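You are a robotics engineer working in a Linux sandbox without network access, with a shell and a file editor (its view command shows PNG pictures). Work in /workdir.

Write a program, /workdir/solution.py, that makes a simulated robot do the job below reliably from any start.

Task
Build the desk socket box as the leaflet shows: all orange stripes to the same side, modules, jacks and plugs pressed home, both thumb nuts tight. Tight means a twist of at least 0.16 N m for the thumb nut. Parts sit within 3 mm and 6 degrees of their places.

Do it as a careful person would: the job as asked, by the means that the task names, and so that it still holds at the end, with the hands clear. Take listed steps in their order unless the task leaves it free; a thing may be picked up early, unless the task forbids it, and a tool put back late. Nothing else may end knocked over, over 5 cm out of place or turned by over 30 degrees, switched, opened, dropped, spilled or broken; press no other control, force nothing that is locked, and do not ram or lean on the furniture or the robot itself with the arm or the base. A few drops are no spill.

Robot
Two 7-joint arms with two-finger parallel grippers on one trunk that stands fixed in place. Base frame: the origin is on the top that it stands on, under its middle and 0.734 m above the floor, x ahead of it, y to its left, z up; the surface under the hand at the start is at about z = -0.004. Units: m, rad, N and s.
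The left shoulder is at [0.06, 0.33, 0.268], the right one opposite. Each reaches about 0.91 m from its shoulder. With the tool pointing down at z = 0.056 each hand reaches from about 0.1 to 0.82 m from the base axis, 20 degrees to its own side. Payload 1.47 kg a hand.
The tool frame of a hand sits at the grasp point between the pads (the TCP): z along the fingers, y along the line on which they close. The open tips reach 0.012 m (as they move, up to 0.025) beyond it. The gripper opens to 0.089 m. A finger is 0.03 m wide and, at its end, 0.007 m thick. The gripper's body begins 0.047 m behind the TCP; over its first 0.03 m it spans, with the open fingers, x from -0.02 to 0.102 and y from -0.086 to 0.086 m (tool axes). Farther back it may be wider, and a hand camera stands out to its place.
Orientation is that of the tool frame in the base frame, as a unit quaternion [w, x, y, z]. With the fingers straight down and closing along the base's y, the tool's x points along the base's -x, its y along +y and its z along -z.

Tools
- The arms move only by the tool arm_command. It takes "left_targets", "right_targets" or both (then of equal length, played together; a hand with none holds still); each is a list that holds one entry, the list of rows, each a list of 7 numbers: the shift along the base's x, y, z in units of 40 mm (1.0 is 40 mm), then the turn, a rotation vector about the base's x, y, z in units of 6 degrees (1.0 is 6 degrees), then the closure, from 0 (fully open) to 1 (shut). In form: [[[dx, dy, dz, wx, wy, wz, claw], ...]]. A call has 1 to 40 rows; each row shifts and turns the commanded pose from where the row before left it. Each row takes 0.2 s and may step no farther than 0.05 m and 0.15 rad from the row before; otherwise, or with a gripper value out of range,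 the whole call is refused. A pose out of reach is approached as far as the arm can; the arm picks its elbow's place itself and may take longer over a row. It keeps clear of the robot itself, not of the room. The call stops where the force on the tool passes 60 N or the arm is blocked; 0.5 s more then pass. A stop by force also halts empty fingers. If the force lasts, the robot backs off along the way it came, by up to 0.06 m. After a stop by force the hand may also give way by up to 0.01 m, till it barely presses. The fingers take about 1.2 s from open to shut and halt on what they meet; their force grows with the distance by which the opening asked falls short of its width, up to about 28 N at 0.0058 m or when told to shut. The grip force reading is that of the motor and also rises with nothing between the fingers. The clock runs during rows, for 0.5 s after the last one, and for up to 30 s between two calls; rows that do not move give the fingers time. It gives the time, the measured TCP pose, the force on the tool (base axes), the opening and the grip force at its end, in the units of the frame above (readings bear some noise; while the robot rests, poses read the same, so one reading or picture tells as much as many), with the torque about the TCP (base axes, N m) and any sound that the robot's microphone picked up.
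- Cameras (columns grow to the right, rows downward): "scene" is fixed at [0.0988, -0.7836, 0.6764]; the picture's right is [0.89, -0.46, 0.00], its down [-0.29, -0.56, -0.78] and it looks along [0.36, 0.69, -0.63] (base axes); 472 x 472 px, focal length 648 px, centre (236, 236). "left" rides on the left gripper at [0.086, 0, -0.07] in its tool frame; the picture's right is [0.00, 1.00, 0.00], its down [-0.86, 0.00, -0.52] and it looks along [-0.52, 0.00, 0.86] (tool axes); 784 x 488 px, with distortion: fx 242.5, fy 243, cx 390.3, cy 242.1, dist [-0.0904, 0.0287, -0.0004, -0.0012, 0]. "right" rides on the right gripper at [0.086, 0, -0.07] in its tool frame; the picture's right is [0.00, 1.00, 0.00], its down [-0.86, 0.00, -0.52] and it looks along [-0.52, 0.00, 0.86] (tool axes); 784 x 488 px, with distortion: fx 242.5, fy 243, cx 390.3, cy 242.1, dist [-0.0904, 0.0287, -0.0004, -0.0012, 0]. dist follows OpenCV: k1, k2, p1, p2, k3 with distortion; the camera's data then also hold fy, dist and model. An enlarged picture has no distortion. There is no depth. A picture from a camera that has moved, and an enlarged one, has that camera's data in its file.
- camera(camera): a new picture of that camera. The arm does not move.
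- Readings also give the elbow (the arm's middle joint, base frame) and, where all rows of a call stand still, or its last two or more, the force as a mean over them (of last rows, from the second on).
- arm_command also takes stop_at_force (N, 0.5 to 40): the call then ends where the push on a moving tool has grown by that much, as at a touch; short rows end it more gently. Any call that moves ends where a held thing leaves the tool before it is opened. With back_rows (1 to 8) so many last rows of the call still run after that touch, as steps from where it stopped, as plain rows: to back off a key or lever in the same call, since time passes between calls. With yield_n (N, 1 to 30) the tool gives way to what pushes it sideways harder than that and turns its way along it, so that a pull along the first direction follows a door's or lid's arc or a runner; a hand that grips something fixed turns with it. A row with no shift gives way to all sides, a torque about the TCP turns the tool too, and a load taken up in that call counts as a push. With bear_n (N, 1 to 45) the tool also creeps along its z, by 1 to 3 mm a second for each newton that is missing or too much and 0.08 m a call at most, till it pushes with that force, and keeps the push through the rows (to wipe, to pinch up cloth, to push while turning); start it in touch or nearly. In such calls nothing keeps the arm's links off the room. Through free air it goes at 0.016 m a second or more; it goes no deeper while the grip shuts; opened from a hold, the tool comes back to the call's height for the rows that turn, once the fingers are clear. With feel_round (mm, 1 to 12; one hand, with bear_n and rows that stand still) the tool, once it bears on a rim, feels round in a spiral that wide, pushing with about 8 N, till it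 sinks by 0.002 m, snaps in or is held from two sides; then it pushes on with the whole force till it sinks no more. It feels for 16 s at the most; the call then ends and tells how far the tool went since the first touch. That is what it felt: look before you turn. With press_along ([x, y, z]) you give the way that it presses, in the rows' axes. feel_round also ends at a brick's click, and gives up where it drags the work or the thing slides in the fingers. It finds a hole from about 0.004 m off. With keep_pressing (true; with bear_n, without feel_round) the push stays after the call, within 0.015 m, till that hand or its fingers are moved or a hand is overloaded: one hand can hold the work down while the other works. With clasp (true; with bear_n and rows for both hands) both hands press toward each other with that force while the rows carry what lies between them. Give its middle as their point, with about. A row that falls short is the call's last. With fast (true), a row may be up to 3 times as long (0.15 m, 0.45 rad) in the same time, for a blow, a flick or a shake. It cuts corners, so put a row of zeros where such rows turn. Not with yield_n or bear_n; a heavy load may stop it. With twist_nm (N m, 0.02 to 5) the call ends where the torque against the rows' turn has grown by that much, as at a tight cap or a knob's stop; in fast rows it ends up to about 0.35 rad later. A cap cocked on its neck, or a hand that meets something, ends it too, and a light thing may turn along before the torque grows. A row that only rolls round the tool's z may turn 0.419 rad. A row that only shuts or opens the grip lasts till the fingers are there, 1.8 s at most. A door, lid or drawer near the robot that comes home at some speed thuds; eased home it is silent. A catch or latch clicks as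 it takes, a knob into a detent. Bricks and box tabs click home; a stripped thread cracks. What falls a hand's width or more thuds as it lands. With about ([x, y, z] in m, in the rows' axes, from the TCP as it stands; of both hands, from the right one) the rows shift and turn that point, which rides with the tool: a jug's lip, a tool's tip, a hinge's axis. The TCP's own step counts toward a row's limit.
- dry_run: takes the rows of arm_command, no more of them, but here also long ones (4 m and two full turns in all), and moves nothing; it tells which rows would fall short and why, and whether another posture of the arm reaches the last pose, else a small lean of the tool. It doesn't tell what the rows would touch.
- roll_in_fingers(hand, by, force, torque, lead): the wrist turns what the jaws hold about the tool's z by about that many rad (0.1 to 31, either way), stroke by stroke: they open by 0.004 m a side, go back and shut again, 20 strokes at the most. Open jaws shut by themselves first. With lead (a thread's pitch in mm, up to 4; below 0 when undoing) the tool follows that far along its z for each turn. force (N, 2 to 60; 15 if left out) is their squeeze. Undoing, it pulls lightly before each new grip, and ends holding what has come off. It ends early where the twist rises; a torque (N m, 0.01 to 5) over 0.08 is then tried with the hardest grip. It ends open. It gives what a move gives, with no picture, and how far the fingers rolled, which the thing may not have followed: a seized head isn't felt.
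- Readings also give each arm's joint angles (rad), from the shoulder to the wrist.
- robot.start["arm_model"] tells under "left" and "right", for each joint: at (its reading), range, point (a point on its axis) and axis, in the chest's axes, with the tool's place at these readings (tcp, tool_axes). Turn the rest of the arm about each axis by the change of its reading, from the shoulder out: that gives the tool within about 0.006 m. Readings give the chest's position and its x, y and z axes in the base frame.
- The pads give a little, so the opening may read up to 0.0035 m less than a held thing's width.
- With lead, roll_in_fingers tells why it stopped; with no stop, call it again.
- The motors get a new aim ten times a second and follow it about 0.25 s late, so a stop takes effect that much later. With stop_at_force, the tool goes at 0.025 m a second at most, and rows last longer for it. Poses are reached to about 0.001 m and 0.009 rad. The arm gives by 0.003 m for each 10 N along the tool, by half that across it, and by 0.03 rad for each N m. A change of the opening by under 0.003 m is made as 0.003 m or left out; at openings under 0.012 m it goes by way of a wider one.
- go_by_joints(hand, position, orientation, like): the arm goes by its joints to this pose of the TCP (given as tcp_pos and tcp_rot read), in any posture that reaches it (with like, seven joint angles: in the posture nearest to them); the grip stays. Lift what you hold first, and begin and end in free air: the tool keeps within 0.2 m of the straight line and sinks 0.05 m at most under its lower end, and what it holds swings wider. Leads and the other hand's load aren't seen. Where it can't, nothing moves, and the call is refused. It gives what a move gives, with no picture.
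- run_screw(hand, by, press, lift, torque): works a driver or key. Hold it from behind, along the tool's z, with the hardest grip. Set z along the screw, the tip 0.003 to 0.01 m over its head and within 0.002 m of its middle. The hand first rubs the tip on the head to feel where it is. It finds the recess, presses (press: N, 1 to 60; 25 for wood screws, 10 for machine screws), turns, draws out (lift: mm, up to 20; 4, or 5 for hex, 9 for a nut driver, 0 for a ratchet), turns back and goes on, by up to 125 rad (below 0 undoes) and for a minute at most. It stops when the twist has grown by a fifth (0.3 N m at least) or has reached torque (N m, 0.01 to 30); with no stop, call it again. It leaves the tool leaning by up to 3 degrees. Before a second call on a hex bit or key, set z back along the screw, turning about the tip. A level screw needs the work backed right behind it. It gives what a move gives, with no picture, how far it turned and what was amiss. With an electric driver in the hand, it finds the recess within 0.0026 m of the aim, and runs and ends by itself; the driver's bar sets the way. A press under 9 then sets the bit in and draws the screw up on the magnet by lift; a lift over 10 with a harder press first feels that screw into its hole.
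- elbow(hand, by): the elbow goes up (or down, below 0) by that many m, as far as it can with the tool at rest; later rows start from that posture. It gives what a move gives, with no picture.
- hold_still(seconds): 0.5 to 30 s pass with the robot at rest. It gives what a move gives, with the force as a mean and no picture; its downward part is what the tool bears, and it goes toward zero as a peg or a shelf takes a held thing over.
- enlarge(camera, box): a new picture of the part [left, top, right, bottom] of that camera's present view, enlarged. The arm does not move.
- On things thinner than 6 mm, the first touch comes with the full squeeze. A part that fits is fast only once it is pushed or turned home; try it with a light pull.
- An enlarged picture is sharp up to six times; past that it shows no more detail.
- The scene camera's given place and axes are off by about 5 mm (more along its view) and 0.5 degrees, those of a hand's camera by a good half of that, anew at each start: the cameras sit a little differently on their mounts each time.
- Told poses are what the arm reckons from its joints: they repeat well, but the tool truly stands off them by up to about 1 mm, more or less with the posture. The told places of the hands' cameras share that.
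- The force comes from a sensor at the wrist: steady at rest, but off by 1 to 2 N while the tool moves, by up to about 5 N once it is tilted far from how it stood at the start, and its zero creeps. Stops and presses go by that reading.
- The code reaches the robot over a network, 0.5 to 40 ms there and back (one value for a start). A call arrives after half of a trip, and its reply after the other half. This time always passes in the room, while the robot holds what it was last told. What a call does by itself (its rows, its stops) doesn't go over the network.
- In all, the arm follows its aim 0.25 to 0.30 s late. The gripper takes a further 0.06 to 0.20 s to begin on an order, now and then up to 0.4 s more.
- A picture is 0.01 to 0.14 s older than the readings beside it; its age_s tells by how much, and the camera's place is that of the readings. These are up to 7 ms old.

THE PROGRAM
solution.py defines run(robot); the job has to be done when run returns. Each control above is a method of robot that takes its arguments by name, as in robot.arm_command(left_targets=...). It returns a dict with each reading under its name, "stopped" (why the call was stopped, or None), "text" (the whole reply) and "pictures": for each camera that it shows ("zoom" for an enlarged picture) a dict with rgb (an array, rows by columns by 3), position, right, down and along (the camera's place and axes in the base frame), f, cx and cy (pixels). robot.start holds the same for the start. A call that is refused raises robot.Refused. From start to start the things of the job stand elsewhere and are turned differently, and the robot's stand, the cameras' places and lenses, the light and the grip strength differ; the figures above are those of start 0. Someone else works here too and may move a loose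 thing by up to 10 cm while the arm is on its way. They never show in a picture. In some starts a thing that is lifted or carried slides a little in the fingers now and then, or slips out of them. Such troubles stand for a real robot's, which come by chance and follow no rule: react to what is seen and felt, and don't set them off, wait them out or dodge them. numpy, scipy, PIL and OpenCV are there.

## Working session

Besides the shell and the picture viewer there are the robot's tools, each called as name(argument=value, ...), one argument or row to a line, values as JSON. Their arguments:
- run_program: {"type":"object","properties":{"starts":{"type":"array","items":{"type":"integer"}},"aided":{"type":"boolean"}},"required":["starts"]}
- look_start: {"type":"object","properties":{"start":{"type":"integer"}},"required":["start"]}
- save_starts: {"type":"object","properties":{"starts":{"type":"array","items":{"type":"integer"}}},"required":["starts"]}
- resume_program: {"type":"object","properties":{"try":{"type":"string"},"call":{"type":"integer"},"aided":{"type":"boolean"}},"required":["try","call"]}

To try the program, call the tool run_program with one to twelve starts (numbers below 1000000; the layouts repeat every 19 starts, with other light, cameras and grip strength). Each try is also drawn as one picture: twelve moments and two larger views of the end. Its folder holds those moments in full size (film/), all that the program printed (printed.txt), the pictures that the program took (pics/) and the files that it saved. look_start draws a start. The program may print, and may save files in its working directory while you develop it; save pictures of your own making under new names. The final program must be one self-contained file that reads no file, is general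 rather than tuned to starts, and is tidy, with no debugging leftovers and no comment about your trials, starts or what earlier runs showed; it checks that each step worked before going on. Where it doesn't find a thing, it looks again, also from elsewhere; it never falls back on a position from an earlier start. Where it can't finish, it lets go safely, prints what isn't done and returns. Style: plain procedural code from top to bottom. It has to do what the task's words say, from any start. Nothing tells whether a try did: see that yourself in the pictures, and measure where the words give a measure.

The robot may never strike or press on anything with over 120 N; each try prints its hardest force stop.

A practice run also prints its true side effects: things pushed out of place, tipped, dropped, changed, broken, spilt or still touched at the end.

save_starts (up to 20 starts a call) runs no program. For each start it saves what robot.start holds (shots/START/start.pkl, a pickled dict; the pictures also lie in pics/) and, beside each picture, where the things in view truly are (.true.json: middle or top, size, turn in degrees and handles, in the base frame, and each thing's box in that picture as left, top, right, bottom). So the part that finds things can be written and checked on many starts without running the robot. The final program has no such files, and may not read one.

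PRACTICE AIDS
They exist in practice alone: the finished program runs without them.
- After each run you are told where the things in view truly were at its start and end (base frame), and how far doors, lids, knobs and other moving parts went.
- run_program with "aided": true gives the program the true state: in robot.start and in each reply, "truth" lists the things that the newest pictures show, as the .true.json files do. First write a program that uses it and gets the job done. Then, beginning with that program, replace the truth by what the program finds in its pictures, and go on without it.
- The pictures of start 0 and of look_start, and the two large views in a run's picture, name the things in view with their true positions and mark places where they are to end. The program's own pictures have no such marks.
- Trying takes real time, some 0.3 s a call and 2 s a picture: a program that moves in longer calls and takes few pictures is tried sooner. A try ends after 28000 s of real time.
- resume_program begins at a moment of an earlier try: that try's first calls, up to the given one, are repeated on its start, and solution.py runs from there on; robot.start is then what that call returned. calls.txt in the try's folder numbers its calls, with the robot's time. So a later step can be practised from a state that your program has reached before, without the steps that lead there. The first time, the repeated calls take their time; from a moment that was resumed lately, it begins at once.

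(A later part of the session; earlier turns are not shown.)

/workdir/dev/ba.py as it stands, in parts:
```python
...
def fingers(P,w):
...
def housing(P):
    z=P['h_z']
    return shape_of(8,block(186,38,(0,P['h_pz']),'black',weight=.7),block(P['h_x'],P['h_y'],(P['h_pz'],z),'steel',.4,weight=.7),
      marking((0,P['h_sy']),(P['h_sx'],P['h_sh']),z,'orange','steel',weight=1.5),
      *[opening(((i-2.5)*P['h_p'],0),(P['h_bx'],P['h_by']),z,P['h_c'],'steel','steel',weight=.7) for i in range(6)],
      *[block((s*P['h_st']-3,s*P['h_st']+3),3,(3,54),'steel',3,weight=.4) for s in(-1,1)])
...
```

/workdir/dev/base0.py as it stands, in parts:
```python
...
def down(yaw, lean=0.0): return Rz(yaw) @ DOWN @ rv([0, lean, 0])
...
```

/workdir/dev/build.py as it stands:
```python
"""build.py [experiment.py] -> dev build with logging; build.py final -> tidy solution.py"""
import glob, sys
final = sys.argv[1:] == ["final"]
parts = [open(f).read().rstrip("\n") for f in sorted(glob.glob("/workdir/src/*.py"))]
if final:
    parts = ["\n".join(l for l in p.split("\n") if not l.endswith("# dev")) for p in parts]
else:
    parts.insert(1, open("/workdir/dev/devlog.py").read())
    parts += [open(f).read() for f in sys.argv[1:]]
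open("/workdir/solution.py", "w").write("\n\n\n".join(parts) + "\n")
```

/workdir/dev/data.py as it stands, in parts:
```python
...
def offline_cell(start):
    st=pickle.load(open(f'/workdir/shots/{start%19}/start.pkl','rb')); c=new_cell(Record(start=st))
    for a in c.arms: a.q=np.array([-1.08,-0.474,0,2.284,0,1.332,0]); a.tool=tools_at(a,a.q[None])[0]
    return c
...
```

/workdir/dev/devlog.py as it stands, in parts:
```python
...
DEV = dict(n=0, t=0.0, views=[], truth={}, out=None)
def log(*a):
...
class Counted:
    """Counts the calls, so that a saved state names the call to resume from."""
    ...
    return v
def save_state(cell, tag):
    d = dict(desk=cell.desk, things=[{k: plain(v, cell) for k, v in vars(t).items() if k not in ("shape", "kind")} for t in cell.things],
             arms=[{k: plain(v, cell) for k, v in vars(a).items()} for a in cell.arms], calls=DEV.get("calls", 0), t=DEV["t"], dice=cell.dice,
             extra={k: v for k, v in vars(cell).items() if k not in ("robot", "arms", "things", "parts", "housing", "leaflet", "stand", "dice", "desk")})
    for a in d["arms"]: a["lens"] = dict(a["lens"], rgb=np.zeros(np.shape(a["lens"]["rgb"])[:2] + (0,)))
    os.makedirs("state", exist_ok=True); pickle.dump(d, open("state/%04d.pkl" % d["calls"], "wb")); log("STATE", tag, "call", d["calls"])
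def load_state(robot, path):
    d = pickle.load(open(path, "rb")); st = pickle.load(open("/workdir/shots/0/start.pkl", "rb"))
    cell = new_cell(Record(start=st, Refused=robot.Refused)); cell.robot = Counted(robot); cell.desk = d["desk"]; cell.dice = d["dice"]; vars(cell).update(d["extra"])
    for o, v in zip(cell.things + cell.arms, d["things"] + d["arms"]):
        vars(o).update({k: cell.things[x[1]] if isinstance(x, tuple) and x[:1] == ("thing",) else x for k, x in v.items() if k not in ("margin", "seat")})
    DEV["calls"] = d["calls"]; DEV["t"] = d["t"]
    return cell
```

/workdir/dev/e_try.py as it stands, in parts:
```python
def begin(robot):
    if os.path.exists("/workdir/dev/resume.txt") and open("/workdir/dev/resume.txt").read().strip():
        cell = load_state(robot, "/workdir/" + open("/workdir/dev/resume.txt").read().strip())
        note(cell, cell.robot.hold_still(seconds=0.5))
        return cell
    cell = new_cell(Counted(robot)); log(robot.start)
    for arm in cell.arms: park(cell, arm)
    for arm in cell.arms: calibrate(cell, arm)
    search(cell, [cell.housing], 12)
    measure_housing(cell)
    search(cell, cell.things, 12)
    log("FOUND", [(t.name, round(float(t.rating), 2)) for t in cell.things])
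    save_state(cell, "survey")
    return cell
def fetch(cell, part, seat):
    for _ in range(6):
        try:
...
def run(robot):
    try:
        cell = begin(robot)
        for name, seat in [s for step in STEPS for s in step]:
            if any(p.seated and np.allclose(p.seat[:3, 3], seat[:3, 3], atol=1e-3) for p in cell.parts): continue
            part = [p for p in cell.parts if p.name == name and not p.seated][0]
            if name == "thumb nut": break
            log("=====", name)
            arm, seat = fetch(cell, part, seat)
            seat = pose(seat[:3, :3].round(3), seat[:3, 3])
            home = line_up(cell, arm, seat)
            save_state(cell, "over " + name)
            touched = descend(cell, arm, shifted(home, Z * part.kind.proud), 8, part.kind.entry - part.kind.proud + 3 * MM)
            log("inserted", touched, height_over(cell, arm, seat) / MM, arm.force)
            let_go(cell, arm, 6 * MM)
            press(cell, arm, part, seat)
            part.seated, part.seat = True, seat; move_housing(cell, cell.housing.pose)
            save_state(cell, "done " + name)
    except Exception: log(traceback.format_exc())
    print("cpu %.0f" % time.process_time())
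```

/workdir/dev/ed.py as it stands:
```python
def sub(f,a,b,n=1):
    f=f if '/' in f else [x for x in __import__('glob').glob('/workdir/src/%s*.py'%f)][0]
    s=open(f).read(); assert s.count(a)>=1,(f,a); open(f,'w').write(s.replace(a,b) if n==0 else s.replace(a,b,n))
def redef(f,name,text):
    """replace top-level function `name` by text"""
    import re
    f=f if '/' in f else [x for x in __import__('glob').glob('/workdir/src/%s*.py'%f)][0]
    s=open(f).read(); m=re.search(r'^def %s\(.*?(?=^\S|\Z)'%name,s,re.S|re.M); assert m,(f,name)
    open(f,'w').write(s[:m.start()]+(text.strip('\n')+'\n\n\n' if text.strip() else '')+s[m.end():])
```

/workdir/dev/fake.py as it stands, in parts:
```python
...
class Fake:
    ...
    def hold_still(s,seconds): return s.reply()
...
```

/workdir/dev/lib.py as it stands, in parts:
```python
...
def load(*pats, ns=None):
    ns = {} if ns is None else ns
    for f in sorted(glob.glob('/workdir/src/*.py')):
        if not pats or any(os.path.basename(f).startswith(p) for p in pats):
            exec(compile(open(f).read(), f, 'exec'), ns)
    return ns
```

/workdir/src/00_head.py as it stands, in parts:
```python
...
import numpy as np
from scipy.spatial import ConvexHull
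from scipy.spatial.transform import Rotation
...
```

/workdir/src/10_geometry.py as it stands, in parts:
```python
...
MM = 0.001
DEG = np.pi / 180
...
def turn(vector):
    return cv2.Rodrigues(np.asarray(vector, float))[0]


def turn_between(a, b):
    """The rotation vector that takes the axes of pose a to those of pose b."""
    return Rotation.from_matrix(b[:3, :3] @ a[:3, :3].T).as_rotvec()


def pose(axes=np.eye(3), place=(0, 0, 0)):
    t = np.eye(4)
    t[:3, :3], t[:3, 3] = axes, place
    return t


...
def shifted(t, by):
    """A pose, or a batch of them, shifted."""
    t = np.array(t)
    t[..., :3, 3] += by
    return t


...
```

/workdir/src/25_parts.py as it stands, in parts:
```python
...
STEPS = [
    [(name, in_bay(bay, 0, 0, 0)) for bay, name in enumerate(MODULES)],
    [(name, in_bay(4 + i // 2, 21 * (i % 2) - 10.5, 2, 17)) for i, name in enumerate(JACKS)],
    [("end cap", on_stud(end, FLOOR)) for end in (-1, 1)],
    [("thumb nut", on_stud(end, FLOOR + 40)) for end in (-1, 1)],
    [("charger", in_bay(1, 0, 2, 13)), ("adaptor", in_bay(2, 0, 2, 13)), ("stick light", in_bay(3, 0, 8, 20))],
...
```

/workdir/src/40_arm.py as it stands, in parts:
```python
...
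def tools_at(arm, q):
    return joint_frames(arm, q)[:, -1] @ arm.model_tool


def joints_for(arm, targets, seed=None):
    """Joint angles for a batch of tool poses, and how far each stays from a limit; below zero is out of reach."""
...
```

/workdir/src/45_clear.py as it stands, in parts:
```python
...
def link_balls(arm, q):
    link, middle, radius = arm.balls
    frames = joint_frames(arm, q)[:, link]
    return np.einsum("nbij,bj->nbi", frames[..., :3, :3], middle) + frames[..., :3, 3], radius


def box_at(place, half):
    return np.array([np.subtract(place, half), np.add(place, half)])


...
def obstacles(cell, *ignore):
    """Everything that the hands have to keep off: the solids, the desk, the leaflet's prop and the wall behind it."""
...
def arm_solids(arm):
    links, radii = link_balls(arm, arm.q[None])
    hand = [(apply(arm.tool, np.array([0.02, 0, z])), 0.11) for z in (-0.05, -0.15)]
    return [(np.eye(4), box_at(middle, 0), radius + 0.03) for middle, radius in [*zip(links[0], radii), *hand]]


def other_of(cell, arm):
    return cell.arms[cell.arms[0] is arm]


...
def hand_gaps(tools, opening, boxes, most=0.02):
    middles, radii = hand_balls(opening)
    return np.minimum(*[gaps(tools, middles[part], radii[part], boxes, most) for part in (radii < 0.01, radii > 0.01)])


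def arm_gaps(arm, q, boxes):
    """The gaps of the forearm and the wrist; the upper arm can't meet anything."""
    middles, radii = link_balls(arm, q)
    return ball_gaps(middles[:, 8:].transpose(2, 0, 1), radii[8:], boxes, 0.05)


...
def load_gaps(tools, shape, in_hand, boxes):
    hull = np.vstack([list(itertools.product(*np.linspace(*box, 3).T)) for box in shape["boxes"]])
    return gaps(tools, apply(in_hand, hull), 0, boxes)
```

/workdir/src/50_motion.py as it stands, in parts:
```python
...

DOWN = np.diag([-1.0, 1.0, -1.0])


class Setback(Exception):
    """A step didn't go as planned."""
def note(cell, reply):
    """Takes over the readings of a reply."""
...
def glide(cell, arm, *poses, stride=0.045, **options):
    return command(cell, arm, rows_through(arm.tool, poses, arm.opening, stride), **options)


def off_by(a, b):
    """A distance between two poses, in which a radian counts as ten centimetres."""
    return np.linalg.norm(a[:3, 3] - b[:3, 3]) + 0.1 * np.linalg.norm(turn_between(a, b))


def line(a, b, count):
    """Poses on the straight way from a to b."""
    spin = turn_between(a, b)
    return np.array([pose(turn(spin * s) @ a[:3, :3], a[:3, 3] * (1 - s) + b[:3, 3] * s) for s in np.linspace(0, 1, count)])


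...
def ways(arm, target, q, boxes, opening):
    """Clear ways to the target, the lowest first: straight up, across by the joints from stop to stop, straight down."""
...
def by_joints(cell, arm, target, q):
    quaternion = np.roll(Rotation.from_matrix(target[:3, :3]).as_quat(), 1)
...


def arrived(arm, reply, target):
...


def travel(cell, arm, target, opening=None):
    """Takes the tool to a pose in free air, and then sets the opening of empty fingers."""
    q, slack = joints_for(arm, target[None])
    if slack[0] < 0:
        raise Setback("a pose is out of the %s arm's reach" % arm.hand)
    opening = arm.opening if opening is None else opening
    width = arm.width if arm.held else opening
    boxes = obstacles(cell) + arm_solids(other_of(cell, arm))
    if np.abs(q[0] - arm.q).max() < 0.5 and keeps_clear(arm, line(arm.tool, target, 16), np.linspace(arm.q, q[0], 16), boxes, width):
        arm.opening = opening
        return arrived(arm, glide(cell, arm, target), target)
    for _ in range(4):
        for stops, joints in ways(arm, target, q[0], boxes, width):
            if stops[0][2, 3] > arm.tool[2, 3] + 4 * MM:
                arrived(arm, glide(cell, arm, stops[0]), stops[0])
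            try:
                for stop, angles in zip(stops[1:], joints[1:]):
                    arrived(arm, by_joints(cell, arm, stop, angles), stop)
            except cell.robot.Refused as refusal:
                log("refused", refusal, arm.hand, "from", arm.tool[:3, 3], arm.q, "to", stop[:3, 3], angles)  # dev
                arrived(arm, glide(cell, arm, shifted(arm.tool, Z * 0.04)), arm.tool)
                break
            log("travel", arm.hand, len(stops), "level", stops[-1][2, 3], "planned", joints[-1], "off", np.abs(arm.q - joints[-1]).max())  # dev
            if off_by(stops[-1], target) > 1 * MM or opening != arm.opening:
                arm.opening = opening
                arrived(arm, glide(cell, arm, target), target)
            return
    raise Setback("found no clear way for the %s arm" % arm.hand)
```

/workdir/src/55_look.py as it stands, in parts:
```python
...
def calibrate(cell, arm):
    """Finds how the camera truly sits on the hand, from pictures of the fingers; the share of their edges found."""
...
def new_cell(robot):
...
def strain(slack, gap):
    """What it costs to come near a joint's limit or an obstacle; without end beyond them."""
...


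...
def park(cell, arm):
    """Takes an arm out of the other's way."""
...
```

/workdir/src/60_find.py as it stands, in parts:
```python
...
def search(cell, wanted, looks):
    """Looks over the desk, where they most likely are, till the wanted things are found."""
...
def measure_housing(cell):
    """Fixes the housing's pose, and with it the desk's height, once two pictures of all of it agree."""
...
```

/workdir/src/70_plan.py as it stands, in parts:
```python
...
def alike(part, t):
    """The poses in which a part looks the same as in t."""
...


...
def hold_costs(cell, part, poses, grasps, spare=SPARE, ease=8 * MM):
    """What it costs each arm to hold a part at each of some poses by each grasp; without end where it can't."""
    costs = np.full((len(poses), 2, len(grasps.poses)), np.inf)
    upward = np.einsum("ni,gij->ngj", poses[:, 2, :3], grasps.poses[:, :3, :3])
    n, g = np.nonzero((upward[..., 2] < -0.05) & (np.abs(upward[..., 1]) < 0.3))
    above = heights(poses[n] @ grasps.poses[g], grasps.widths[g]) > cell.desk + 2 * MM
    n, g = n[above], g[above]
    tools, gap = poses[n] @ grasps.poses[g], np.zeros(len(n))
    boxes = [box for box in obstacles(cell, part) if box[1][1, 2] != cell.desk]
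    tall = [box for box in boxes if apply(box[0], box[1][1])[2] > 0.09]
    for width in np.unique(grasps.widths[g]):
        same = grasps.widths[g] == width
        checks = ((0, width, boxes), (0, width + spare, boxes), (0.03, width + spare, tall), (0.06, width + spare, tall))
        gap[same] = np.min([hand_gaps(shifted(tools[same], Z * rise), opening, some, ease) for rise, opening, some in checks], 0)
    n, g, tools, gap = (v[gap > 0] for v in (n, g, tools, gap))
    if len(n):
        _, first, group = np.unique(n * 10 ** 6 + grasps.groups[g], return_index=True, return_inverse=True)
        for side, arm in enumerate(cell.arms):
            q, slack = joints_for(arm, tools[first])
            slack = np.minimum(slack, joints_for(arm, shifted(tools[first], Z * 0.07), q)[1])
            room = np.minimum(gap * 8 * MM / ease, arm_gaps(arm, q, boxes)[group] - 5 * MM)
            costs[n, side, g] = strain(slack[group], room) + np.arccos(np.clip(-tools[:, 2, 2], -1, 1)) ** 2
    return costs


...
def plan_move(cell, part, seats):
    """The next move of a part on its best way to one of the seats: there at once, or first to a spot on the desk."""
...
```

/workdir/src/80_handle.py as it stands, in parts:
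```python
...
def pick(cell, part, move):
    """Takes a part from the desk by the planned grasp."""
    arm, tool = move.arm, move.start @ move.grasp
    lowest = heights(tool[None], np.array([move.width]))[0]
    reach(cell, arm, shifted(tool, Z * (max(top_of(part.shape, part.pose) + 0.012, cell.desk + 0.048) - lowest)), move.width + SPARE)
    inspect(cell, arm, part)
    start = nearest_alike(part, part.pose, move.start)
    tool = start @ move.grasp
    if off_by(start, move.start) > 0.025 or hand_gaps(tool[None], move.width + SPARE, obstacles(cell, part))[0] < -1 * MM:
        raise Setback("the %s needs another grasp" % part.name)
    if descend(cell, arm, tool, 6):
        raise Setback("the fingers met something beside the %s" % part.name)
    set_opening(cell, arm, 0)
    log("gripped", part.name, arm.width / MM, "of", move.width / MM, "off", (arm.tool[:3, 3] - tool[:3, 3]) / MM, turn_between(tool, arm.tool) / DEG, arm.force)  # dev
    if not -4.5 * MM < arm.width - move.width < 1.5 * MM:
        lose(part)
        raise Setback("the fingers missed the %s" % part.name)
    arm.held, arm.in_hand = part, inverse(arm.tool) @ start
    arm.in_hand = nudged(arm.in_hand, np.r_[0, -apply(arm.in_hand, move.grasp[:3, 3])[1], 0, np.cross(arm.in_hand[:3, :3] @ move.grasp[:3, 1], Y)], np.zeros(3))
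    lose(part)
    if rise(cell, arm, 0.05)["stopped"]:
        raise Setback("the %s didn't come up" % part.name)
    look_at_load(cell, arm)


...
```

```bash
cd /workdir && python3 - <<'E'
exec(open('dev/ed.py').read())
sub('dev/devlog.py','def save_state(cell, tag):\n','def save_state(cell, tag):\n    note(cell, cell.robot.hold_still(seconds=0.5))\n')
sub('dev/devlog.py','if k not in ("margin", "seat")})','if k not in ("margin",)})')
s=open('dev/devlog.py').read()+'''def resumed(robot):
    """The saved state that belongs to the moment that this run is resumed from, or None."""
    import glob
    st = robot.start
    if "time" not in st: return load_state(robot, "/workdir/" + open("/workdir/dev/resume.txt").read().strip())
    if st["time"] < 0.1: return None
    for f in sorted(glob.glob("/workdir/runs/*/state/*.pkl"), reverse=True):
        d = pickle.load(open(f, "rb"))
        if abs(d["t"] - st["time"]) < 1.0 and all(np.abs(a["q"] - st[a["hand"] + "_joint angles"]).max() < 0.01 for a in d["arms"]):
            log("RESUMED", f, d["t"], st["time"]); cell = load_state(robot, f); note(cell, st); return cell
    raise RuntimeError("no state for %s" % st["time"])
'''
open('dev/devlog.py','w').write(s)
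redef('dev/e_try.py','begin','''
def begin(robot):
    cell = resumed(robot)
    if cell:
        note(cell, cell.robot.hold_still(seconds=0.5))
        return cell
    cell = new_cell(Counted(robot)); log(robot.start)
    for arm in cell.arms: park(cell, arm)
    for arm in cell.arms: calibrate(cell, arm)
    search(cell, [cell.housing], 12)
    measure_housing(cell)
    search(cell, cell.things, 12)
    log("FOUND", [(t.name, round(float(t.rating), 2)) for t in cell.things])
    save_state(cell, "survey")
    return cell
''')
sub('80','turn_between(tool, arm.tool) / DEG, arm.force)  # dev','turn_between(tool, arm.tool) / DEG, arm.force, DEV["reply"][arm.hand + "_grip_force"])  # dev')
sub('dev/e_try.py','''            part = [p''','''            for p in cell.parts:
                if not p.seated: p.seat = None
            part = [p''')
E
echo runs/013_start1/state/0037.pkl > dev/resume.txt; tail -3 runs/013_start1/calls.txt; python3 dev/build.py dev/e_try.py
```

```text
35 55.1 s arm_command
36 56.6 s go_by_joints
37 56.6 s enlarge
```

resume_program(
  try="013_start1",
  call=37,
)

```text
start 1: the program ran to its end; ended at 60 s after 2 calls; force stops 0; side effects: none; picture: runs/015_start1/film.png
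truly, at the start (base frame, m): socket housing middle [0.335, -0.025, 0.026], turned -101.0 degrees; end cap middle [0.086, -0.188, 0.019], turned -5.0 degrees; end cap middle [0.161, -0.197, 0.019], turned -3.0 degrees; switch module middle [0.293, 0.284, 0.017], turned 110.0 degrees; socket module middle [0.204, 0.065, 0.015], turned -52.0 degrees; socket module middle [0.372, 0.437, 0.015], turned -97.0 degrees; charging module middle [0.556, 0.492, 0.015], turned 1.0 degrees; data module middle [0.368, 0.245, 0.015], turned 2.0 degrees; phone module middle [0.455, 0.218, 0.015], turned -120.0 degrees; network jack middle [0.597, 0.283, 0.007], turned 143.0 degrees; network jack middle [0.503, 0.375, 0.007], turned 51.0 degrees; network jack middle [0.125, 0.004, 0.007], turned -27.0 degrees; network jack middle [0.503, 0.138, 0.007], turned -63.0 degrees; tablet charger middle [0.429, -0.076, 0.012], turned -165.0 degrees; power adaptor middle [0.277, -0.294, 0.014], turned 64.0 degrees; stick light middle [0.384, -0.334, 0.038], turned -92.0 degrees
truly, at the end (base frame, m): socket housing middle [0.335, -0.025, 0.026], turned -101.0 degrees; end cap middle [0.086, -0.188, 0.019], turned -5.0 degrees; end cap middle [0.161, -0.197, 0.019], turned -3.0 degrees; switch module middle [0.293, 0.284, 0.017], turned 110.0 degrees; socket module middle [0.204, 0.065, 0.015], turned -52.0 degrees; socket module middle [0.372, 0.437, 0.015], turned -97.0 degrees; charging module middle [0.556, 0.492, 0.015], turned 1.0 degrees; data module middle [0.368, 0.245, 0.015], turned 2.0 degrees; phone module middle [0.455, 0.218, 0.015], turned -120.0 degrees; network jack middle [0.597, 0.283, 0.007], turned 143.0 degrees; network jack middle [0.503, 0.375, 0.007], turned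 51.0 degrees; network jack middle [0.125, 0.004, 0.007], turned -27.0 degrees; network jack middle [0.503, 0.138, 0.007], turned -63.0 degrees; tablet charger middle [0.429, -0.076, 0.012], turned -165.0 degrees; power adaptor middle [0.277, -0.294, 0.014], turned 64.0 degrees; stick light middle [0.384, -0.334, 0.038], turned -92.0 degrees
cpu 4
```

```bash
cd /workdir && grep -v -e blob -e check runs/015_start1/log.txt | cut -c1-220 | tail -20
```

```text
  60.0 travel left 2 level 0.3 planned [-1.081 -0.474  0.     2.284 -0.     1.332 -2.128] off 0.0599
  60.0 SETBACK found no clear way for the right arm
  60.0 plan switch module 0.4455 direct 0.4455 here 0.2227 there 0.2227
  60.0 SETBACK found no clear way for the right arm
  60.0 plan switch module 0.4455 direct 0.4455 here 0.2227 there 0.2227
  60.0 SETBACK found no clear way for the right arm
  60.0 plan switch module 0.4455 direct 0.4455 here 0.2227 there 0.2227
  60.0 SETBACK found no clear way for the right arm
  60.0 plan switch module 0.4455 direct 0.4455 here 0.2227 there 0.2227
  60.0 SETBACK found no clear way for the right arm
  60.0 plan switch module 0.4455 direct 0.4455 here 0.2227 there 0.2227
  60.0 SETBACK found no clear way for the right arm
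  60.0 Traceback (most recent call last):
  File "solution.py", line 1666, in run
    arm, seat = fetch(cell, part, seat)
                ~~~~~^^^^^^^^^^^^^^^^^^
  File "solution.py", line 1655, in fetch
    raise Setback("gave up")
<run_path>.Setback: gave up
```

```bash
cd /workdir && cat dev/fake.py dev/p1.py dev/data.py dev/lib.py
```

```text
"""Kinematic stand-in for the robot: catches coding slips before a real try."""
import sys, pickle, os, numpy as np
ns={}; exec(compile(open('/workdir/solution.py').read(),'solution.py','exec'),ns); globals().update({k:v for k,v in ns.items() if k[0]!='_'})
class Fake:
    class Refused(Exception): pass
    def __init__(s,n):
        s.start=pickle.load(open(f'/workdir/shots/{n}/start.pkl','rb')); s.c=Record(arms=[new_arm(s.start,h) for h in('left','right')]); note(s.c,s.start); s.t=0
        s.K={a.hand:inverse(a.tool)@camera_pose(s.start['pictures'][a.hand]) for a in s.c.arms}
    def reply(s):
        r=dict(stopped=None,text='',time=s.t)
        for a in s.c.arms:
            h=a.hand; r.update({h+'_tcp_pos':a.tool[:3,3],h+'_tcp_rot':np.roll(Rotation.from_matrix(a.tool[:3,:3]).as_quat(),1),h+'_force':[0,0,0],h+'_moment':[0,0,0],h+'_gripper_width':a.width,h+'_joint angles':a.q})
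        return r
    def arm_command(s,**k):
        for a in s.c.arms:
            for r in k.get(a.hand+'_targets',[[]])[0]:
                r=np.array(r); assert np.linalg.norm(r[:3])*.04<=.05 and np.linalg.norm(r[3:6])*6*DEG<=.15
                a.tool=pose(turn(r[3:6]*6*DEG)@a.tool[:3,:3],a.tool[:3,3]+r[:3]*.04); a.width=WIDEST*(1-r[6]); s.t+=.2
            a.q=joints_for(a,a.tool[None],a.q)[0][0]
        return s.reply()
    def go_by_joints(s,hand,position,orientation,like):
        a=[a for a in s.c.arms if a.hand==hand][0]; a.tool=pose(Rotation.from_quat(np.roll(orientation,-1)).as_matrix(),position); s.t+=.8+1.1*np.abs(a.q-like).max(); a.q=np.array(like); return s.reply()
    def hold_still(s,seconds): return s.reply()
    def enlarge(s,camera,box):
        a=[a for a in s.c.arms if a.hand==camera][0]; c=a.tool@s.K[camera]; k=784/(box[2]-box[0])
        return dict(pictures=dict(zoom=dict(rgb=np.full((488,784,3),100,np.uint8),position=c[:3,3],right=c[:3,0],down=c[:3,1],along=c[:3,2],f=242*k,cx=(390-box[0])*k,cy=(242-box[1])*k)))
os.makedirs('/tmp/fake',exist_ok=True); os.chdir('/tmp/fake'); os.system('rm -f log.txt views.pkl')
for n in sys.argv[1:]: log('START',n); run(Fake(int(n)))
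exec(open('/workdir/dev/data.py').read())
L=[]
def log(*a): L.append(a)
def lean(t): return np.sign(t[2,0])*np.degrees(np.arccos(np.clip(-t[2,2],-1,1)))
def state_cell(s):
    d=pickle.load(open(sorted(glob.glob(f'/workdir/runs/*_start{s}/state/*.pkl'))[0],'rb')); c=offline_cell(s); c.desk=d['desk']
    for t,u in zip(c.things,d['things']): t.pose=u['pose']
    return c
if __name__=='__main__':
  for s in map(int,sys.argv[1:]):
    c=state_cell(s); t0=time.time(); out=[]
    for step in STEPS:
        for name,seat in step:
            P=[p for p in c.parts if p.name==name and not p.seated and p.pose is not None]
            if not P: continue
            p=P[0]; txt=name.split()[0][:4]+':'
            for i in range(4):
                try: m=plan_move(c,p,alike(p,c.housing.pose@seat))
                except Setback: txt+='FAIL(%.1f,%.1f)'%(L[-1][6],L[-1][8]); break
                txt+='%s%d/%d'%(m.arm.hand[0].upper(),round(lean(m.start@m.grasp)),round(lean(m.goal@m.grasp)))+('(%.1f)'%L[-1][2] if i==0 else '')
                p.pose=m.goal
                if m.final: break
            p.seated=True; p.seat=seat; p.pose=c.housing.pose@seat; out.append(txt)
    print(s,'%.0fs'%(time.time()-t0),' '.join(out))
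import sys; sys.path.insert(0,'/workdir/dev')
import lib, pickle, time, glob, os; lib.load(ns=globals())
np.set_printoptions(suppress=True,precision=3,linewidth=200)
def log(*a): pass
def metas(run):
    out=[]
    with open(run+'/views.pkl','rb') as f:
        while True:
            try: out.append(pickle.load(f))
            except EOFError: return out
def get_view(run,n,M=None):
    m=(M or metas(run))[n-1]; v=make_view(dict(m['picture'],rgb=cv2.imread('%s/z/%03d.jpg'%(run,n))[...,::-1]),m['camera'])
    v.update(tool=m['tool'],meta=m); set_screens(v,[(m['tool'],b) for b in hand_screens(m['width'])]); return v
def image(v,gain=None):
    im=v['levels'][0][...,::-1]; return np.clip(im*(gain or 125/np.median(im)),0,255).astype(np.uint8).copy()
def draw(view,shape,t,im=None,col=(0,255,0),r=3):
    if im is None: im=image(view)
    for p in edge_samples(view,shape,t,t[:3,3],shape['spacing']/2)['pixels']: cv2.circle(im,tuple(np.rint(p*4).astype(int)),r,col,-1,cv2.LINE_AA,2)
    return im
def sheet(ims,n,k=1,out='/workdir/v/a.png'):
    ims=[cv2.resize(i,None,fx=k,fy=k,interpolation=cv2.INTER_AREA) for i in ims]
    while len(ims)%n: ims.append(ims[0]*0)
    cv2.imwrite(out,np.vstack([np.hstack(ims[i:i+n]) for i in range(0,len(ims),n)]))
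def offline_cell(start):
    st=pickle.load(open(f'/workdir/shots/{start%19}/start.pkl','rb')); c=new_cell(Record(start=st))
    for a in c.arms: a.q=np.array([-1.08,-0.474,0,2.284,0,1.332,0]); a.tool=tools_at(a,a.q[None])[0]
    return c
def attach(c,v):
    m=v['meta']; a=[a for a in c.arms if a.hand==m['hand']][0]
    for o in c.arms: o.q=np.array([-1.08,-0.474,0,2.284,0,1.332,0]); o.tool=tools_at(o,o.q[None])[0]
    a.q=m['q']; a.tool=m['tool']; a.width=m['width']; v.update(arm=a,width=m['width']); return v
import glob, os
def load(*pats, ns=None):
    ns = {} if ns is None else ns
    for f in sorted(glob.glob('/workdir/src/*.py')):
        if not pats or any(os.path.basename(f).startswith(p) for p in pats):
            exec(compile(open(f).read(), f, 'exec'), ns)
    return ns
```

```bash
cd /workdir && cat >> dev/data.py <<'E'
def state(path):
    """offline cell from a saved state"""
    d=pickle.load(open(path,'rb')); c=offline_cell(0); c.desk=d['desk']; c.dice=d['dice']; vars(c).update(d['extra'])
    for o,v in zip(c.things+c.arms,d['things']+d['arms']):
        vars(o).update({k:c.things[x[1]] if isinstance(x,tuple) and x[:1]==('thing',) else x for k,x in v.items() if k not in ('margin',)})
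    return c
E
cat > /tmp/t.py <<'E'
exec(open('/workdir/dev/data.py').read())
c=state('/workdir/runs/013_start1/state/0037.pkl'); L,R=c.arms
L.q=np.array([-1.081,-0.474,0,2.284,0,1.332,-2.128]); L.tool=tools_at(L,L.q[None])[0]
p=c.parts[0]; m=plan_move(c,p,alike(p,c.housing.pose@STEPS[0][0][1])); tool=shifted(m.start@m.grasp,Z*0.03)
print(R.q,R.tool[:3,3],tool); q,s=joints_for(R,tool[None]); print(q,s)
boxes=obstacles(c)+arm_solids(L)
print(hand_gaps(tool[None],.057,boxes),arm_gaps(R,q,boxes),arm_gaps(R,q,obstacles(c)), hand_gaps(tool[None],.057,obstacles(c)))
print(L.shoulder, link_balls(L,L.q[None])[0][0])
E
python3 /tmp/t.py
```

```text
[-1.061 -0.473 -0.016  2.283 -0.009  1.332 -1.073] [ 0.22 -0.63  0.3 ] [[ 0.346 -0.938 -0.003  0.293]
 [-0.938 -0.346  0.003  0.284]
 [-0.004  0.002 -1.     0.075]
 [ 0.     0.     0.     1.   ]]
[[1.206 0.804 0.    1.312 0.004 1.024 2.421]] [0.633]
[0.02] [0.048] [0.05] [0.02]
[0.06  0.33  0.268] [[0.06  0.33  0.268]
 [0.052 0.315 0.325]
 [0.044 0.299 0.382]
 [0.035 0.284 0.439]
 [0.027 0.269 0.496]
 [0.019 0.253 0.553]
 [0.019 0.253 0.553]
 [0.052 0.315 0.551]
 [0.085 0.377 0.55 ]
 [0.118 0.439 0.549]
 [0.151 0.501 0.548]
 [0.184 0.563 0.547]
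 [0.184 0.563 0.547]
 [0.191 0.576 0.527]
 [0.199 0.59  0.508]
 [0.206 0.603 0.489]
 [0.213 0.617 0.469]
 [0.22  0.63  0.45 ]]
```

```bash
cd /workdir && cat >> /tmp/t.py <<'E'
def keeps_clear(arm, tools, q, boxes, opening):
    hg=np.min([hand_gaps(tools, w, boxes) for w in {arm.width, opening}], 0); ag=arm_gaps(arm, q, boxes); i=hg.argmin(); j=ag.argmin()
    print(len(tools),'hand',i,hg[i],tools[i,:3,3],'arm',j,ag[j],q[j]); return False
list(ways(R,tool,q[0],boxes,.057))
print(c.leaflet.pose)
E
python3 /tmp/t.py | tail -22
```

```text
 [0.027 0.269 0.496]
 [0.019 0.253 0.553]
 [0.019 0.253 0.553]
 [0.052 0.315 0.551]
 [0.085 0.377 0.55 ]
 [0.118 0.439 0.549]
 [0.151 0.501 0.548]
 [0.184 0.563 0.547]
 [0.184 0.563 0.547]
 [0.191 0.576 0.527]
 [0.199 0.59  0.508]
 [0.206 0.603 0.489]
 [0.213 0.617 0.469]
 [0.22  0.63  0.45 ]]
106 hand 57 -0.035133518278598785 [ 0.59  -0.24   0.231] arm 0 0.020191318867686645 [-1.061 -0.473 -0.016  2.283 -0.009  1.332 -1.073]
106 hand 51 -0.027101607993245125 [ 0.578 -0.31   0.302] arm 0 0.020191318867686645 [-1.061 -0.473 -0.016  2.283 -0.009  1.332 -1.073]
106 hand 0 0.02 [ 0.22 -0.63  0.3 ] arm 52 -0.03288322398902323 [ 0.343 -0.58   0.     2.648  0.     1.075  0.674]
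106 hand 0 0.02 [ 0.22 -0.63  0.3 ] arm 52 0.002845983677454769 [ 0.343 -0.628  0.     2.389  0.     1.381  0.674]
[[-0.217  0.885  0.413  0.519]
 [-0.976 -0.197 -0.092 -0.051]
 [-0.    -0.423  0.906 -0.001]
 [ 0.     0.     0.     1.   ]]
```

```bash
cd /workdir && python3 - <<'E'
exec(open('dev/ed.py').read())
sub('00','from scipy.spatial import ConvexHull','from scipy.sparse.csgraph import dijkstra\nfrom scipy.spatial import ConvexHull')
sub('50','DOWN = np.diag([-1.0, 1.0, -1.0])\n','DOWN = np.diag([-1.0, 1.0, -1.0])\nBERTH = 0.016  # how far a travelling arm keeps off things\nCLUTTER = 0.055  # how high a thing may stand that has been moved unseen\n')
redef('50','keeps_clear','''
def room_on(arm, tools, q, boxes, opening):
    """The least gap of the arm, the hand and its load at each of some poses."""
    gap = np.minimum(np.min([hand_gaps(tools, w, boxes) for w in {arm.width, opening}], 0), arm_gaps(arm, q, boxes))
    return np.minimum(gap, load_gaps(tools, arm.held.shape, arm.in_hand, boxes)) if arm.held else gap


def keeps_clear(arm, tools, q, boxes, opening):
    """Whether the arm and its load stay off everything on a way; near its ends, as far off as they are there."""
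    gap = room_on(arm, tools, q, boxes, opening)
    gone = 0.1 * np.cumsum([0] + [off_by(a, b) for a, b in zip(tools, tools[1:])])
    return (gap >= np.minimum(BERTH, np.minimum(gap[0] + gone, gap[-1] + gone[-1] - gone) - 2 * MM)).all()


def swings_clear(arm, a, b, boxes, opening):
    """Whether the joints can turn evenly from one posture to another, with the tool near the straight line."""
    q = np.linspace(a, b, int(np.abs(b - a).max() / 0.04) + 2)
    tools = tools_at(arm, q)
    stray = tools[:, :3, 3] - np.linspace(tools[0, :3, 3], tools[-1, :3, 3], len(q))
    return np.linalg.norm(stray, axis=1).max() < 0.17 and stray[:, 2].min() > -0.04 and keeps_clear(arm, tools, q, boxes, opening)


def lifts(arm, t, q, boxes, opening):
    """Poses straight over t that the arm gets to from there, and their joint angles."""
    tools = np.array([shifted(t, Z * height) for height in np.arange(0, 0.34, 0.015)])
    joints, slack = joints_for(arm, tools, q)
    gap = room_on(arm, tools, joints, boxes, opening)
    good = np.logical_and.accumulate((slack > min(0.03, max(slack[0] - 0.01, -0.5))) & (gap > min(BERTH, gap[0]) - 2 * MM))
    return tools[good], joints[good]
''')
redef('50','ways','''
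def way(arm, target, q, boxes, opening, floor, shunned):
    """The quickest clear way to the target: straight up, across by the joints from stop to stop, straight down."""
    places = [arm.shoulder * (1, 1, 0) + turn(Z * -arm.side * bearing) @ (radius, 0, height)
              for bearing in np.arange(-1.2, 1.6, 0.45) for radius in (0.33, 0.45) for height in (0.2, 0.37)]
    vias = joints_for(arm, np.array([pose(DOWN, place) for place in places]))[0]
    vias[:, 6] = (arm.q[6] + q[6]) / 2
    ups, downs = lifts(arm, arm.tool, arm.q, boxes, opening), lifts(arm, target, q, boxes, opening)
    stops, joints = (np.concatenate(lists) for lists in zip(ups, (tools_at(arm, vias), vias), downs))
    boxes = boxes + [floor]
    good = room_on(arm, stops, joints, boxes, opening) > BERTH - 4 * MM
    for place in shunned:
        good &= np.linalg.norm(stops[:, :3, 3] - place, axis=1) > 0.02
    times = np.zeros((len(stops) + 2,) * 2)
    times[:-2, :-2] = (1 + np.abs(joints[:, None] - joints).max(2)) * good * good[:, None]
    times[-2, :len(ups[0])] = 0.01 + 5 * (ups[0][:, 2, 3] - arm.tool[2, 3])
    times[len(stops) - len(downs[0]):-2, -1] = 0.01 + 5 * (downs[0][:, 2, 3] - target[2, 3])
    checked = set()
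    for _ in range(400):
        before, path = dijkstra(times, indices=len(stops), return_predecessors=True)[1], [len(stops) + 1]
        while path[0] >= 0:
            path.insert(0, before[path[0]])
        path = path[2:-1]
        if not path:
            break
        for a, b in zip(path, path[1:]):
            if (a, b) not in checked and not swings_clear(arm, joints[a], joints[b], boxes, opening):
                times[np.ix_(*[np.nonzero(np.linalg.norm(stops[:, :3, 3] - stops[i, :3, 3], axis=1) < 0.02)[0] for i in (a, b)])] = 0
                break
            checked.add((a, b))
        else:
            return stops[path], joints[path]
    raise Setback("found no clear way for the %s arm" % arm.hand)
''')
redef('50','travel','''
def travel(cell, arm, target, opening=None):
    """Takes the tool to a pose in free air, and then sets the opening of empty fingers."""
    q, slack = joints_for(arm, target[None])
    if slack[0] < 0:
        raise Setback("a pose is out of the %s arm's reach" % arm.hand)
    opening = arm.opening if opening is None else opening
    width = arm.width if arm.held else opening
    boxes, floor = obstacles(cell) + arm_solids(other_of(cell, arm)), (np.eye(4), box_at((0, 0, cell.desk - 1), (2, 2, 1)), CLUTTER)
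    far = bool(np.linalg.norm(arm.tool[:2, 3] - target[:2, 3]) > 0.03)
    straight = line(arm.tool, target, 16), np.linspace(arm.q, q[0], 16)
    if np.abs(q[0] - arm.q).max() > 0.5 or far and room_on(arm, *straight, [floor], width).min() < 0 or not keeps_clear(arm, *straight, boxes, width):
        swing(cell, arm, target, q[0], boxes, width, floor)
    if off_by(arm.tool, target) > 1 * MM or opening != arm.opening:
        arm.opening = opening
        arrived(arm, glide(cell, arm, target), target)
''')
sub('50','def travel(','''def swing(cell, arm, target, q, boxes, width, floor):
    """Takes the tool by the joints to some height over the target; where the robot refuses a way, by another."""
    shunned = []
    for _ in range(5):
        stops, joints = way(arm, target, q, boxes, width, floor, shunned)
        if stops[0][2, 3] > arm.tool[2, 3] + 4 * MM:
            arrived(arm, glide(cell, arm, stops[0]), stops[0])
        try:
            for stop, angles in zip(stops[1:], joints[1:]):
                arrived(arm, by_joints(cell, arm, stop, angles), stop)
            log("travel", arm.hand, len(stops), "level", stops[-1][2, 3], "planned", joints[-1], "off", np.abs(arm.q - joints[-1]).max())  # dev
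            return
        except cell.robot.Refused as refusal:
            log("refused", refusal, arm.hand, "from", arm.tool[:3, 3], arm.q, "to", stop[:3, 3], angles)  # dev
            shunned += [stop[:3, 3], arm.tool[:3, 3]]
    raise Setback("the robot refuses to move its %s arm" % arm.hand)


def travel(''')
E
cat > /tmp/t.py <<'E'
exec(open('/workdir/dev/data.py').read())
c=state('/workdir/runs/013_start1/state/0037.pkl'); L,R=c.arms
L.q=np.array([-1.081,-0.474,0,2.284,0,1.332,-2.128]); L.tool=tools_at(L,L.q[None])[0]
floor=(np.eye(4), box_at((0, 0, c.desk - 1), (2, 2, 1)), CLUTTER)
for p,(n,seat) in zip(c.parts,[s for st in STEPS for s in st]):
  m=plan_move(c,p,alike(p,c.housing.pose@seat)); A=m.arm; tool=shifted(m.start@m.grasp,Z*0.04)
  q,s=joints_for(A,tool[None]); boxes=obstacles(c)+arm_solids(other_of(c,A)); t0=time.time()
  try: st,j=way(A,tool,q[0],boxes,m.width+.012,floor,[]); print(n,A.hand,'%.2fs'%(time.time()-t0),st[:,:3,3].round(2).tolist())
  except Setback as e: print(n,e,time.time()-t0)
E
python3 /tmp/t.py
```

```text
switch module right 0.06s [[0.22, -0.63, 0.3], [0.43, -0.08, 0.37], [0.29, 0.28, 0.1]]
white socket module right 0.05s [[0.22, -0.63, 0.3], [0.39, -0.28, 0.37], [0.2, 0.07, 0.1]]
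red socket module left 0.06s [[0.22, 0.63, 0.3], [0.38, 0.44, 0.25]]
charging module left 0.04s [[0.22, 0.63, 0.3], [0.56, 0.49, 0.1]]
data module right 0.06s [[0.22, -0.63, 0.3], [0.5, -0.26, 0.37], [0.36, 0.24, 0.1]]
phone module left 0.04s [[0.22, 0.63, 0.3], [0.46, 0.22, 0.1]]
yellow jack left 0.04s [[0.22, 0.63, 0.3], [0.61, 0.27, 0.1]]
green jack found no clear way for the left arm 0.02852797508239746
purple jack found no clear way for the left arm 0.027930736541748047
red jack left 0.04s [[0.22, 0.63, 0.3], [0.49, 0.16, 0.1]]
end cap left 0.06s [[0.22, 0.63, 0.3], [0.5, 0.26, 0.37], [0.16, -0.2, 0.09]]
end cap found no clear way for the left arm 0.03146767616271973
thumb nut left 0.07s [[0.22, 0.63, 0.3], [0.43, 0.08, 0.37], [0.15, -0.13, 0.1]]
thumb nut left 0.09s [[0.22, 0.63, 0.3], [0.5, 0.26, 0.37], [0.46, -0.01, 0.1]]
charger right 0.18s [[0.22, -0.63, 0.33], [0.42, -0.06, 0.16]]
adaptor right 0.10s [[0.22, -0.63, 0.36], [0.31, -0.31, 0.1]]
stick light left 0.10s [[0.22, 0.63, 0.3], [0.5, 0.26, 0.37], [0.38, -0.33, 0.13]]
```

```bash
cd /workdir && cat >> /tmp/t.py <<'E'
  if n in('green jack','end cap'):
    tools=np.array([shifted(tool, Z * height) for height in np.arange(0, 0.2, 0.015)]); jj,sl=joints_for(A,tools,q[0]); print(tool[:3,2:].T,s,q,sl,room_on(A,tools,jj,boxes,m.width+.012),room_on(A,tools,jj,obstacles(c),m.width+.012))
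E
python3 /tmp/t.py | grep -A4 -e "^green" -e "^end cap f"
```

```text
green jack found no clear way for the left arm 0.038292884826660156
[[ 0.497  0.587 -0.639]
 [ 0.489  0.358  0.071]] [0.494] [[ 0.192  0.123  0.     2.572 -1.666  0.74   2.561]] [0.494 0.552 0.565 0.557 0.551 0.548 0.547 0.549 0.553 0.56  0.569 0.581 0.596 0.613] [ 0.02   0.014  0.008  0.003 -0.002 -0.006 -0.009 -0.012 -0.014 -0.015 -0.016 -0.015 -0.015 -0.013] [ 0.02   0.014  0.008  0.003 -0.002 -0.006 -0.009 -0.012 -0.014 -0.015 -0.016 -0.015 -0.015 -0.013]
purple jack found no clear way for the left arm 0.02816152572631836
red jack left 0.04s [[0.22, 0.63, 0.3], [0.49, 0.16, 0.1]]
--
end cap found no clear way for the left arm 0.029569387435913086
[[-0.766  0.056 -0.64 ]
 [ 0.105 -0.191  0.069]] [0.605] [[ 1.178  0.691  0.     1.671  0.779  1.356 -2.449]] [0.605 0.623 0.642 0.66  0.68  0.699 0.719 0.739 0.759 0.78  0.801 0.822 0.844 0.866] [ 0.011  0.005 -0.001 -0.005 -0.008 -0.008 -0.008 -0.01  -0.017 -0.023 -0.026 -0.028 -0.027 -0.026] [ 0.011  0.005 -0.001 -0.005 -0.008 -0.008 -0.008 -0.008 -0.008 -0.008 -0.008 -0.008 -0.008 -0.008]
thumb nut left 0.06s [[0.22, 0.63, 0.3], [0.43, 0.08, 0.37], [0.15, -0.13, 0.1]]
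thumb nut left 0.07s [[0.22, 0.63, 0.3], [0.5, 0.26, 0.37], [0.46, -0.01, 0.1]]
```

```bash
cd /workdir && python3 - <<'E'
exec(open('dev/ed.py').read())
sub('50','(gap > min(BERTH, gap[0]) - 2 * MM))','(gap > min(0, gap[0] - 2 * MM)))')
sub('50','''    boxes = boxes + [floor]
    good = room_on(arm, stops, joints, boxes, opening) > BERTH - 4 * MM
''','''    good = room_on(arm, stops, joints, [floor], opening) > BERTH - 4 * MM
    good[len(ups[0]):][:len(vias)] = room_on(arm, tools_at(arm, vias), vias, boxes, opening) > BERTH
''')
sub('50','joints[b], boxes, opening):\n                times','joints[b], boxes + [floor], opening):\n                times')
sub('70','(0.03, width + spare, tall), (0.06, width + spare, tall))','(0.04, width + spare, tall), (0.085, width + spare, tall))')
sub('70','''            slack = np.minimum(slack, joints_for(arm, shifted(tools[first], Z * 0.07), q)[1])
            room = np.minimum(gap * 8 * MM / ease, arm_gaps(arm, q, boxes)[group] - 5 * MM)
            costs[n, side, g] = strain(slack[group], room)''','''            lifted, slack_lifted = joints_for(arm, shifted(tools[first], Z * 0.085), q)
            room = np.minimum(gap * 8 * MM / ease, np.minimum(arm_gaps(arm, q, boxes), arm_gaps(arm, lifted, tall))[group] - 5 * MM)
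            costs[n, side, g] = strain(np.minimum(slack, slack_lifted)[group], room)''')
E
python3 /tmp/t.py | grep -v '^ *\[' | cut -c1-150
```

```text
switch module right 0.06s [[0.22, -0.63, 0.3], [0.43, -0.08, 0.37], [0.29, 0.28, 0.1]]
white socket module right 0.06s [[0.22, -0.63, 0.3], [0.39, -0.28, 0.37], [0.2, 0.07, 0.1]]
red socket module left 0.05s [[0.22, 0.63, 0.3], [0.38, 0.44, 0.13]]
charging module left 0.04s [[0.22, 0.63, 0.3], [0.56, 0.49, 0.1]]
data module right 0.06s [[0.22, -0.63, 0.3], [0.5, -0.26, 0.37], [0.36, 0.24, 0.1]]
phone module left 0.04s [[0.22, 0.63, 0.3], [0.46, 0.22, 0.1]]
yellow jack left 0.04s [[0.22, 0.63, 0.3], [0.61, 0.27, 0.1]]
green jack right 0.14s [[0.22, -0.63, 0.3], [0.43, -0.08, 0.2], [0.49, 0.36, 0.1]]
purple jack right 0.06s [[0.22, -0.63, 0.3], [0.39, -0.28, 0.37], [0.13, 0.01, 0.1]]
red jack left 0.04s [[0.22, 0.63, 0.3], [0.49, 0.16, 0.1]]
end cap left 0.06s [[0.22, 0.63, 0.3], [0.5, 0.26, 0.37], [0.16, -0.2, 0.09]]
end cap left 0.07s [[0.22, 0.63, 0.3], [0.49, 0.46, 0.2], [0.11, -0.19, 0.1]]
thumb nut left 0.07s [[0.22, 0.63, 0.3], [0.43, 0.08, 0.37], [0.15, -0.13, 0.1]]
thumb nut left 0.06s [[0.22, 0.63, 0.3], [0.5, 0.26, 0.37], [0.46, -0.01, 0.1]]
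charger right 0.12s [[0.22, -0.63, 0.33], [0.42, -0.06, 0.16]]
adaptor right 0.08s [[0.22, -0.63, 0.36], [0.31, -0.31, 0.1]]
stick light left 0.10s [[0.22, 0.63, 0.3], [0.5, 0.26, 0.37], [0.38, -0.33, 0.13]]
```

```bash
cd /workdir && python3 dev/build.py dev/e_try.py && cat > dev/L <<'E'
#!/bin/bash
# L run [n] : tail of the log without the noise
grep -v -e blob -e '  check' -e '  long' -e picture -e ' travel ' /workdir/runs/$1*/log.txt | cut -c1-${3:-200} | tail -${2:-40}
E
chmod +x dev/L
```

```text
(no output)
```

resume_program(
  try="013_start1",
  call=37,
)

```text
start 1: the program ran to its end; ended at 348 s after 189 calls; force stops 1, the hardest at 60 N; side effects: box yellow jack is still touched; picture: runs/016_start1/film.png
truly, at the start (base frame, m): socket housing middle [0.335, -0.025, 0.026], turned -101.0 degrees; end cap middle [0.086, -0.188, 0.019], turned -5.0 degrees; end cap middle [0.161, -0.197, 0.019], turned -3.0 degrees; switch module middle [0.293, 0.284, 0.017], turned 110.0 degrees; socket module middle [0.204, 0.065, 0.015], turned -52.0 degrees; socket module middle [0.372, 0.437, 0.015], turned -97.0 degrees; charging module middle [0.556, 0.492, 0.015], turned 1.0 degrees; data module middle [0.368, 0.245, 0.015], turned 2.0 degrees; phone module middle [0.455, 0.218, 0.015], turned -120.0 degrees; network jack middle [0.597, 0.283, 0.007], turned 143.0 degrees; network jack middle [0.503, 0.375, 0.007], turned 51.0 degrees; network jack middle [0.125, 0.004, 0.007], turned -27.0 degrees; network jack middle [0.503, 0.138, 0.007], turned -63.0 degrees; tablet charger middle [0.429, -0.076, 0.012], turned -165.0 degrees; power adaptor middle [0.277, -0.294, 0.014], turned 64.0 degrees; stick light middle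 [0.384, -0.334, 0.038], turned -92.0 degrees
truly, at the end (base frame, m): socket housing middle [0.337, -0.024, 0.026], turned -101.0 degrees; end cap middle [0.086, -0.188, 0.019], turned -5.0 degrees; end cap middle [0.161, -0.197, 0.019], turned -3.0 degrees; switch module middle [0.359, 0.093, 0.039], turned -101.0 degrees; socket module middle [0.35, 0.046, 0.037], turned -101.0 degrees; socket module middle [0.341, -0.001, 0.037], turned -101.0 degrees; charging module middle [0.332, -0.048, 0.037], turned -101.0 degrees; data module middle [0.324, -0.095, 0.037], turned -101.0 degrees; phone module middle [0.315, -0.142, 0.037], turned -101.0 degrees; network jack middle [0.597, 0.283, 0.057], turned 144.0 degrees; network jack middle [0.503, 0.375, 0.007], turned 51.0 degrees; network jack middle [0.125, 0.004, 0.007], turned -27.0 degrees; network jack middle [0.503, 0.138, 0.007], turned -63.0 degrees; tablet charger middle [0.429, -0.076, 0.012], turned -165.0 degrees; power adaptor middle [0.277, -0.294, 0.014], turned 64.0 degrees; stick light middle [0.384, -0.334, 0.038], turned -92.0 degrees
cpu 30
```

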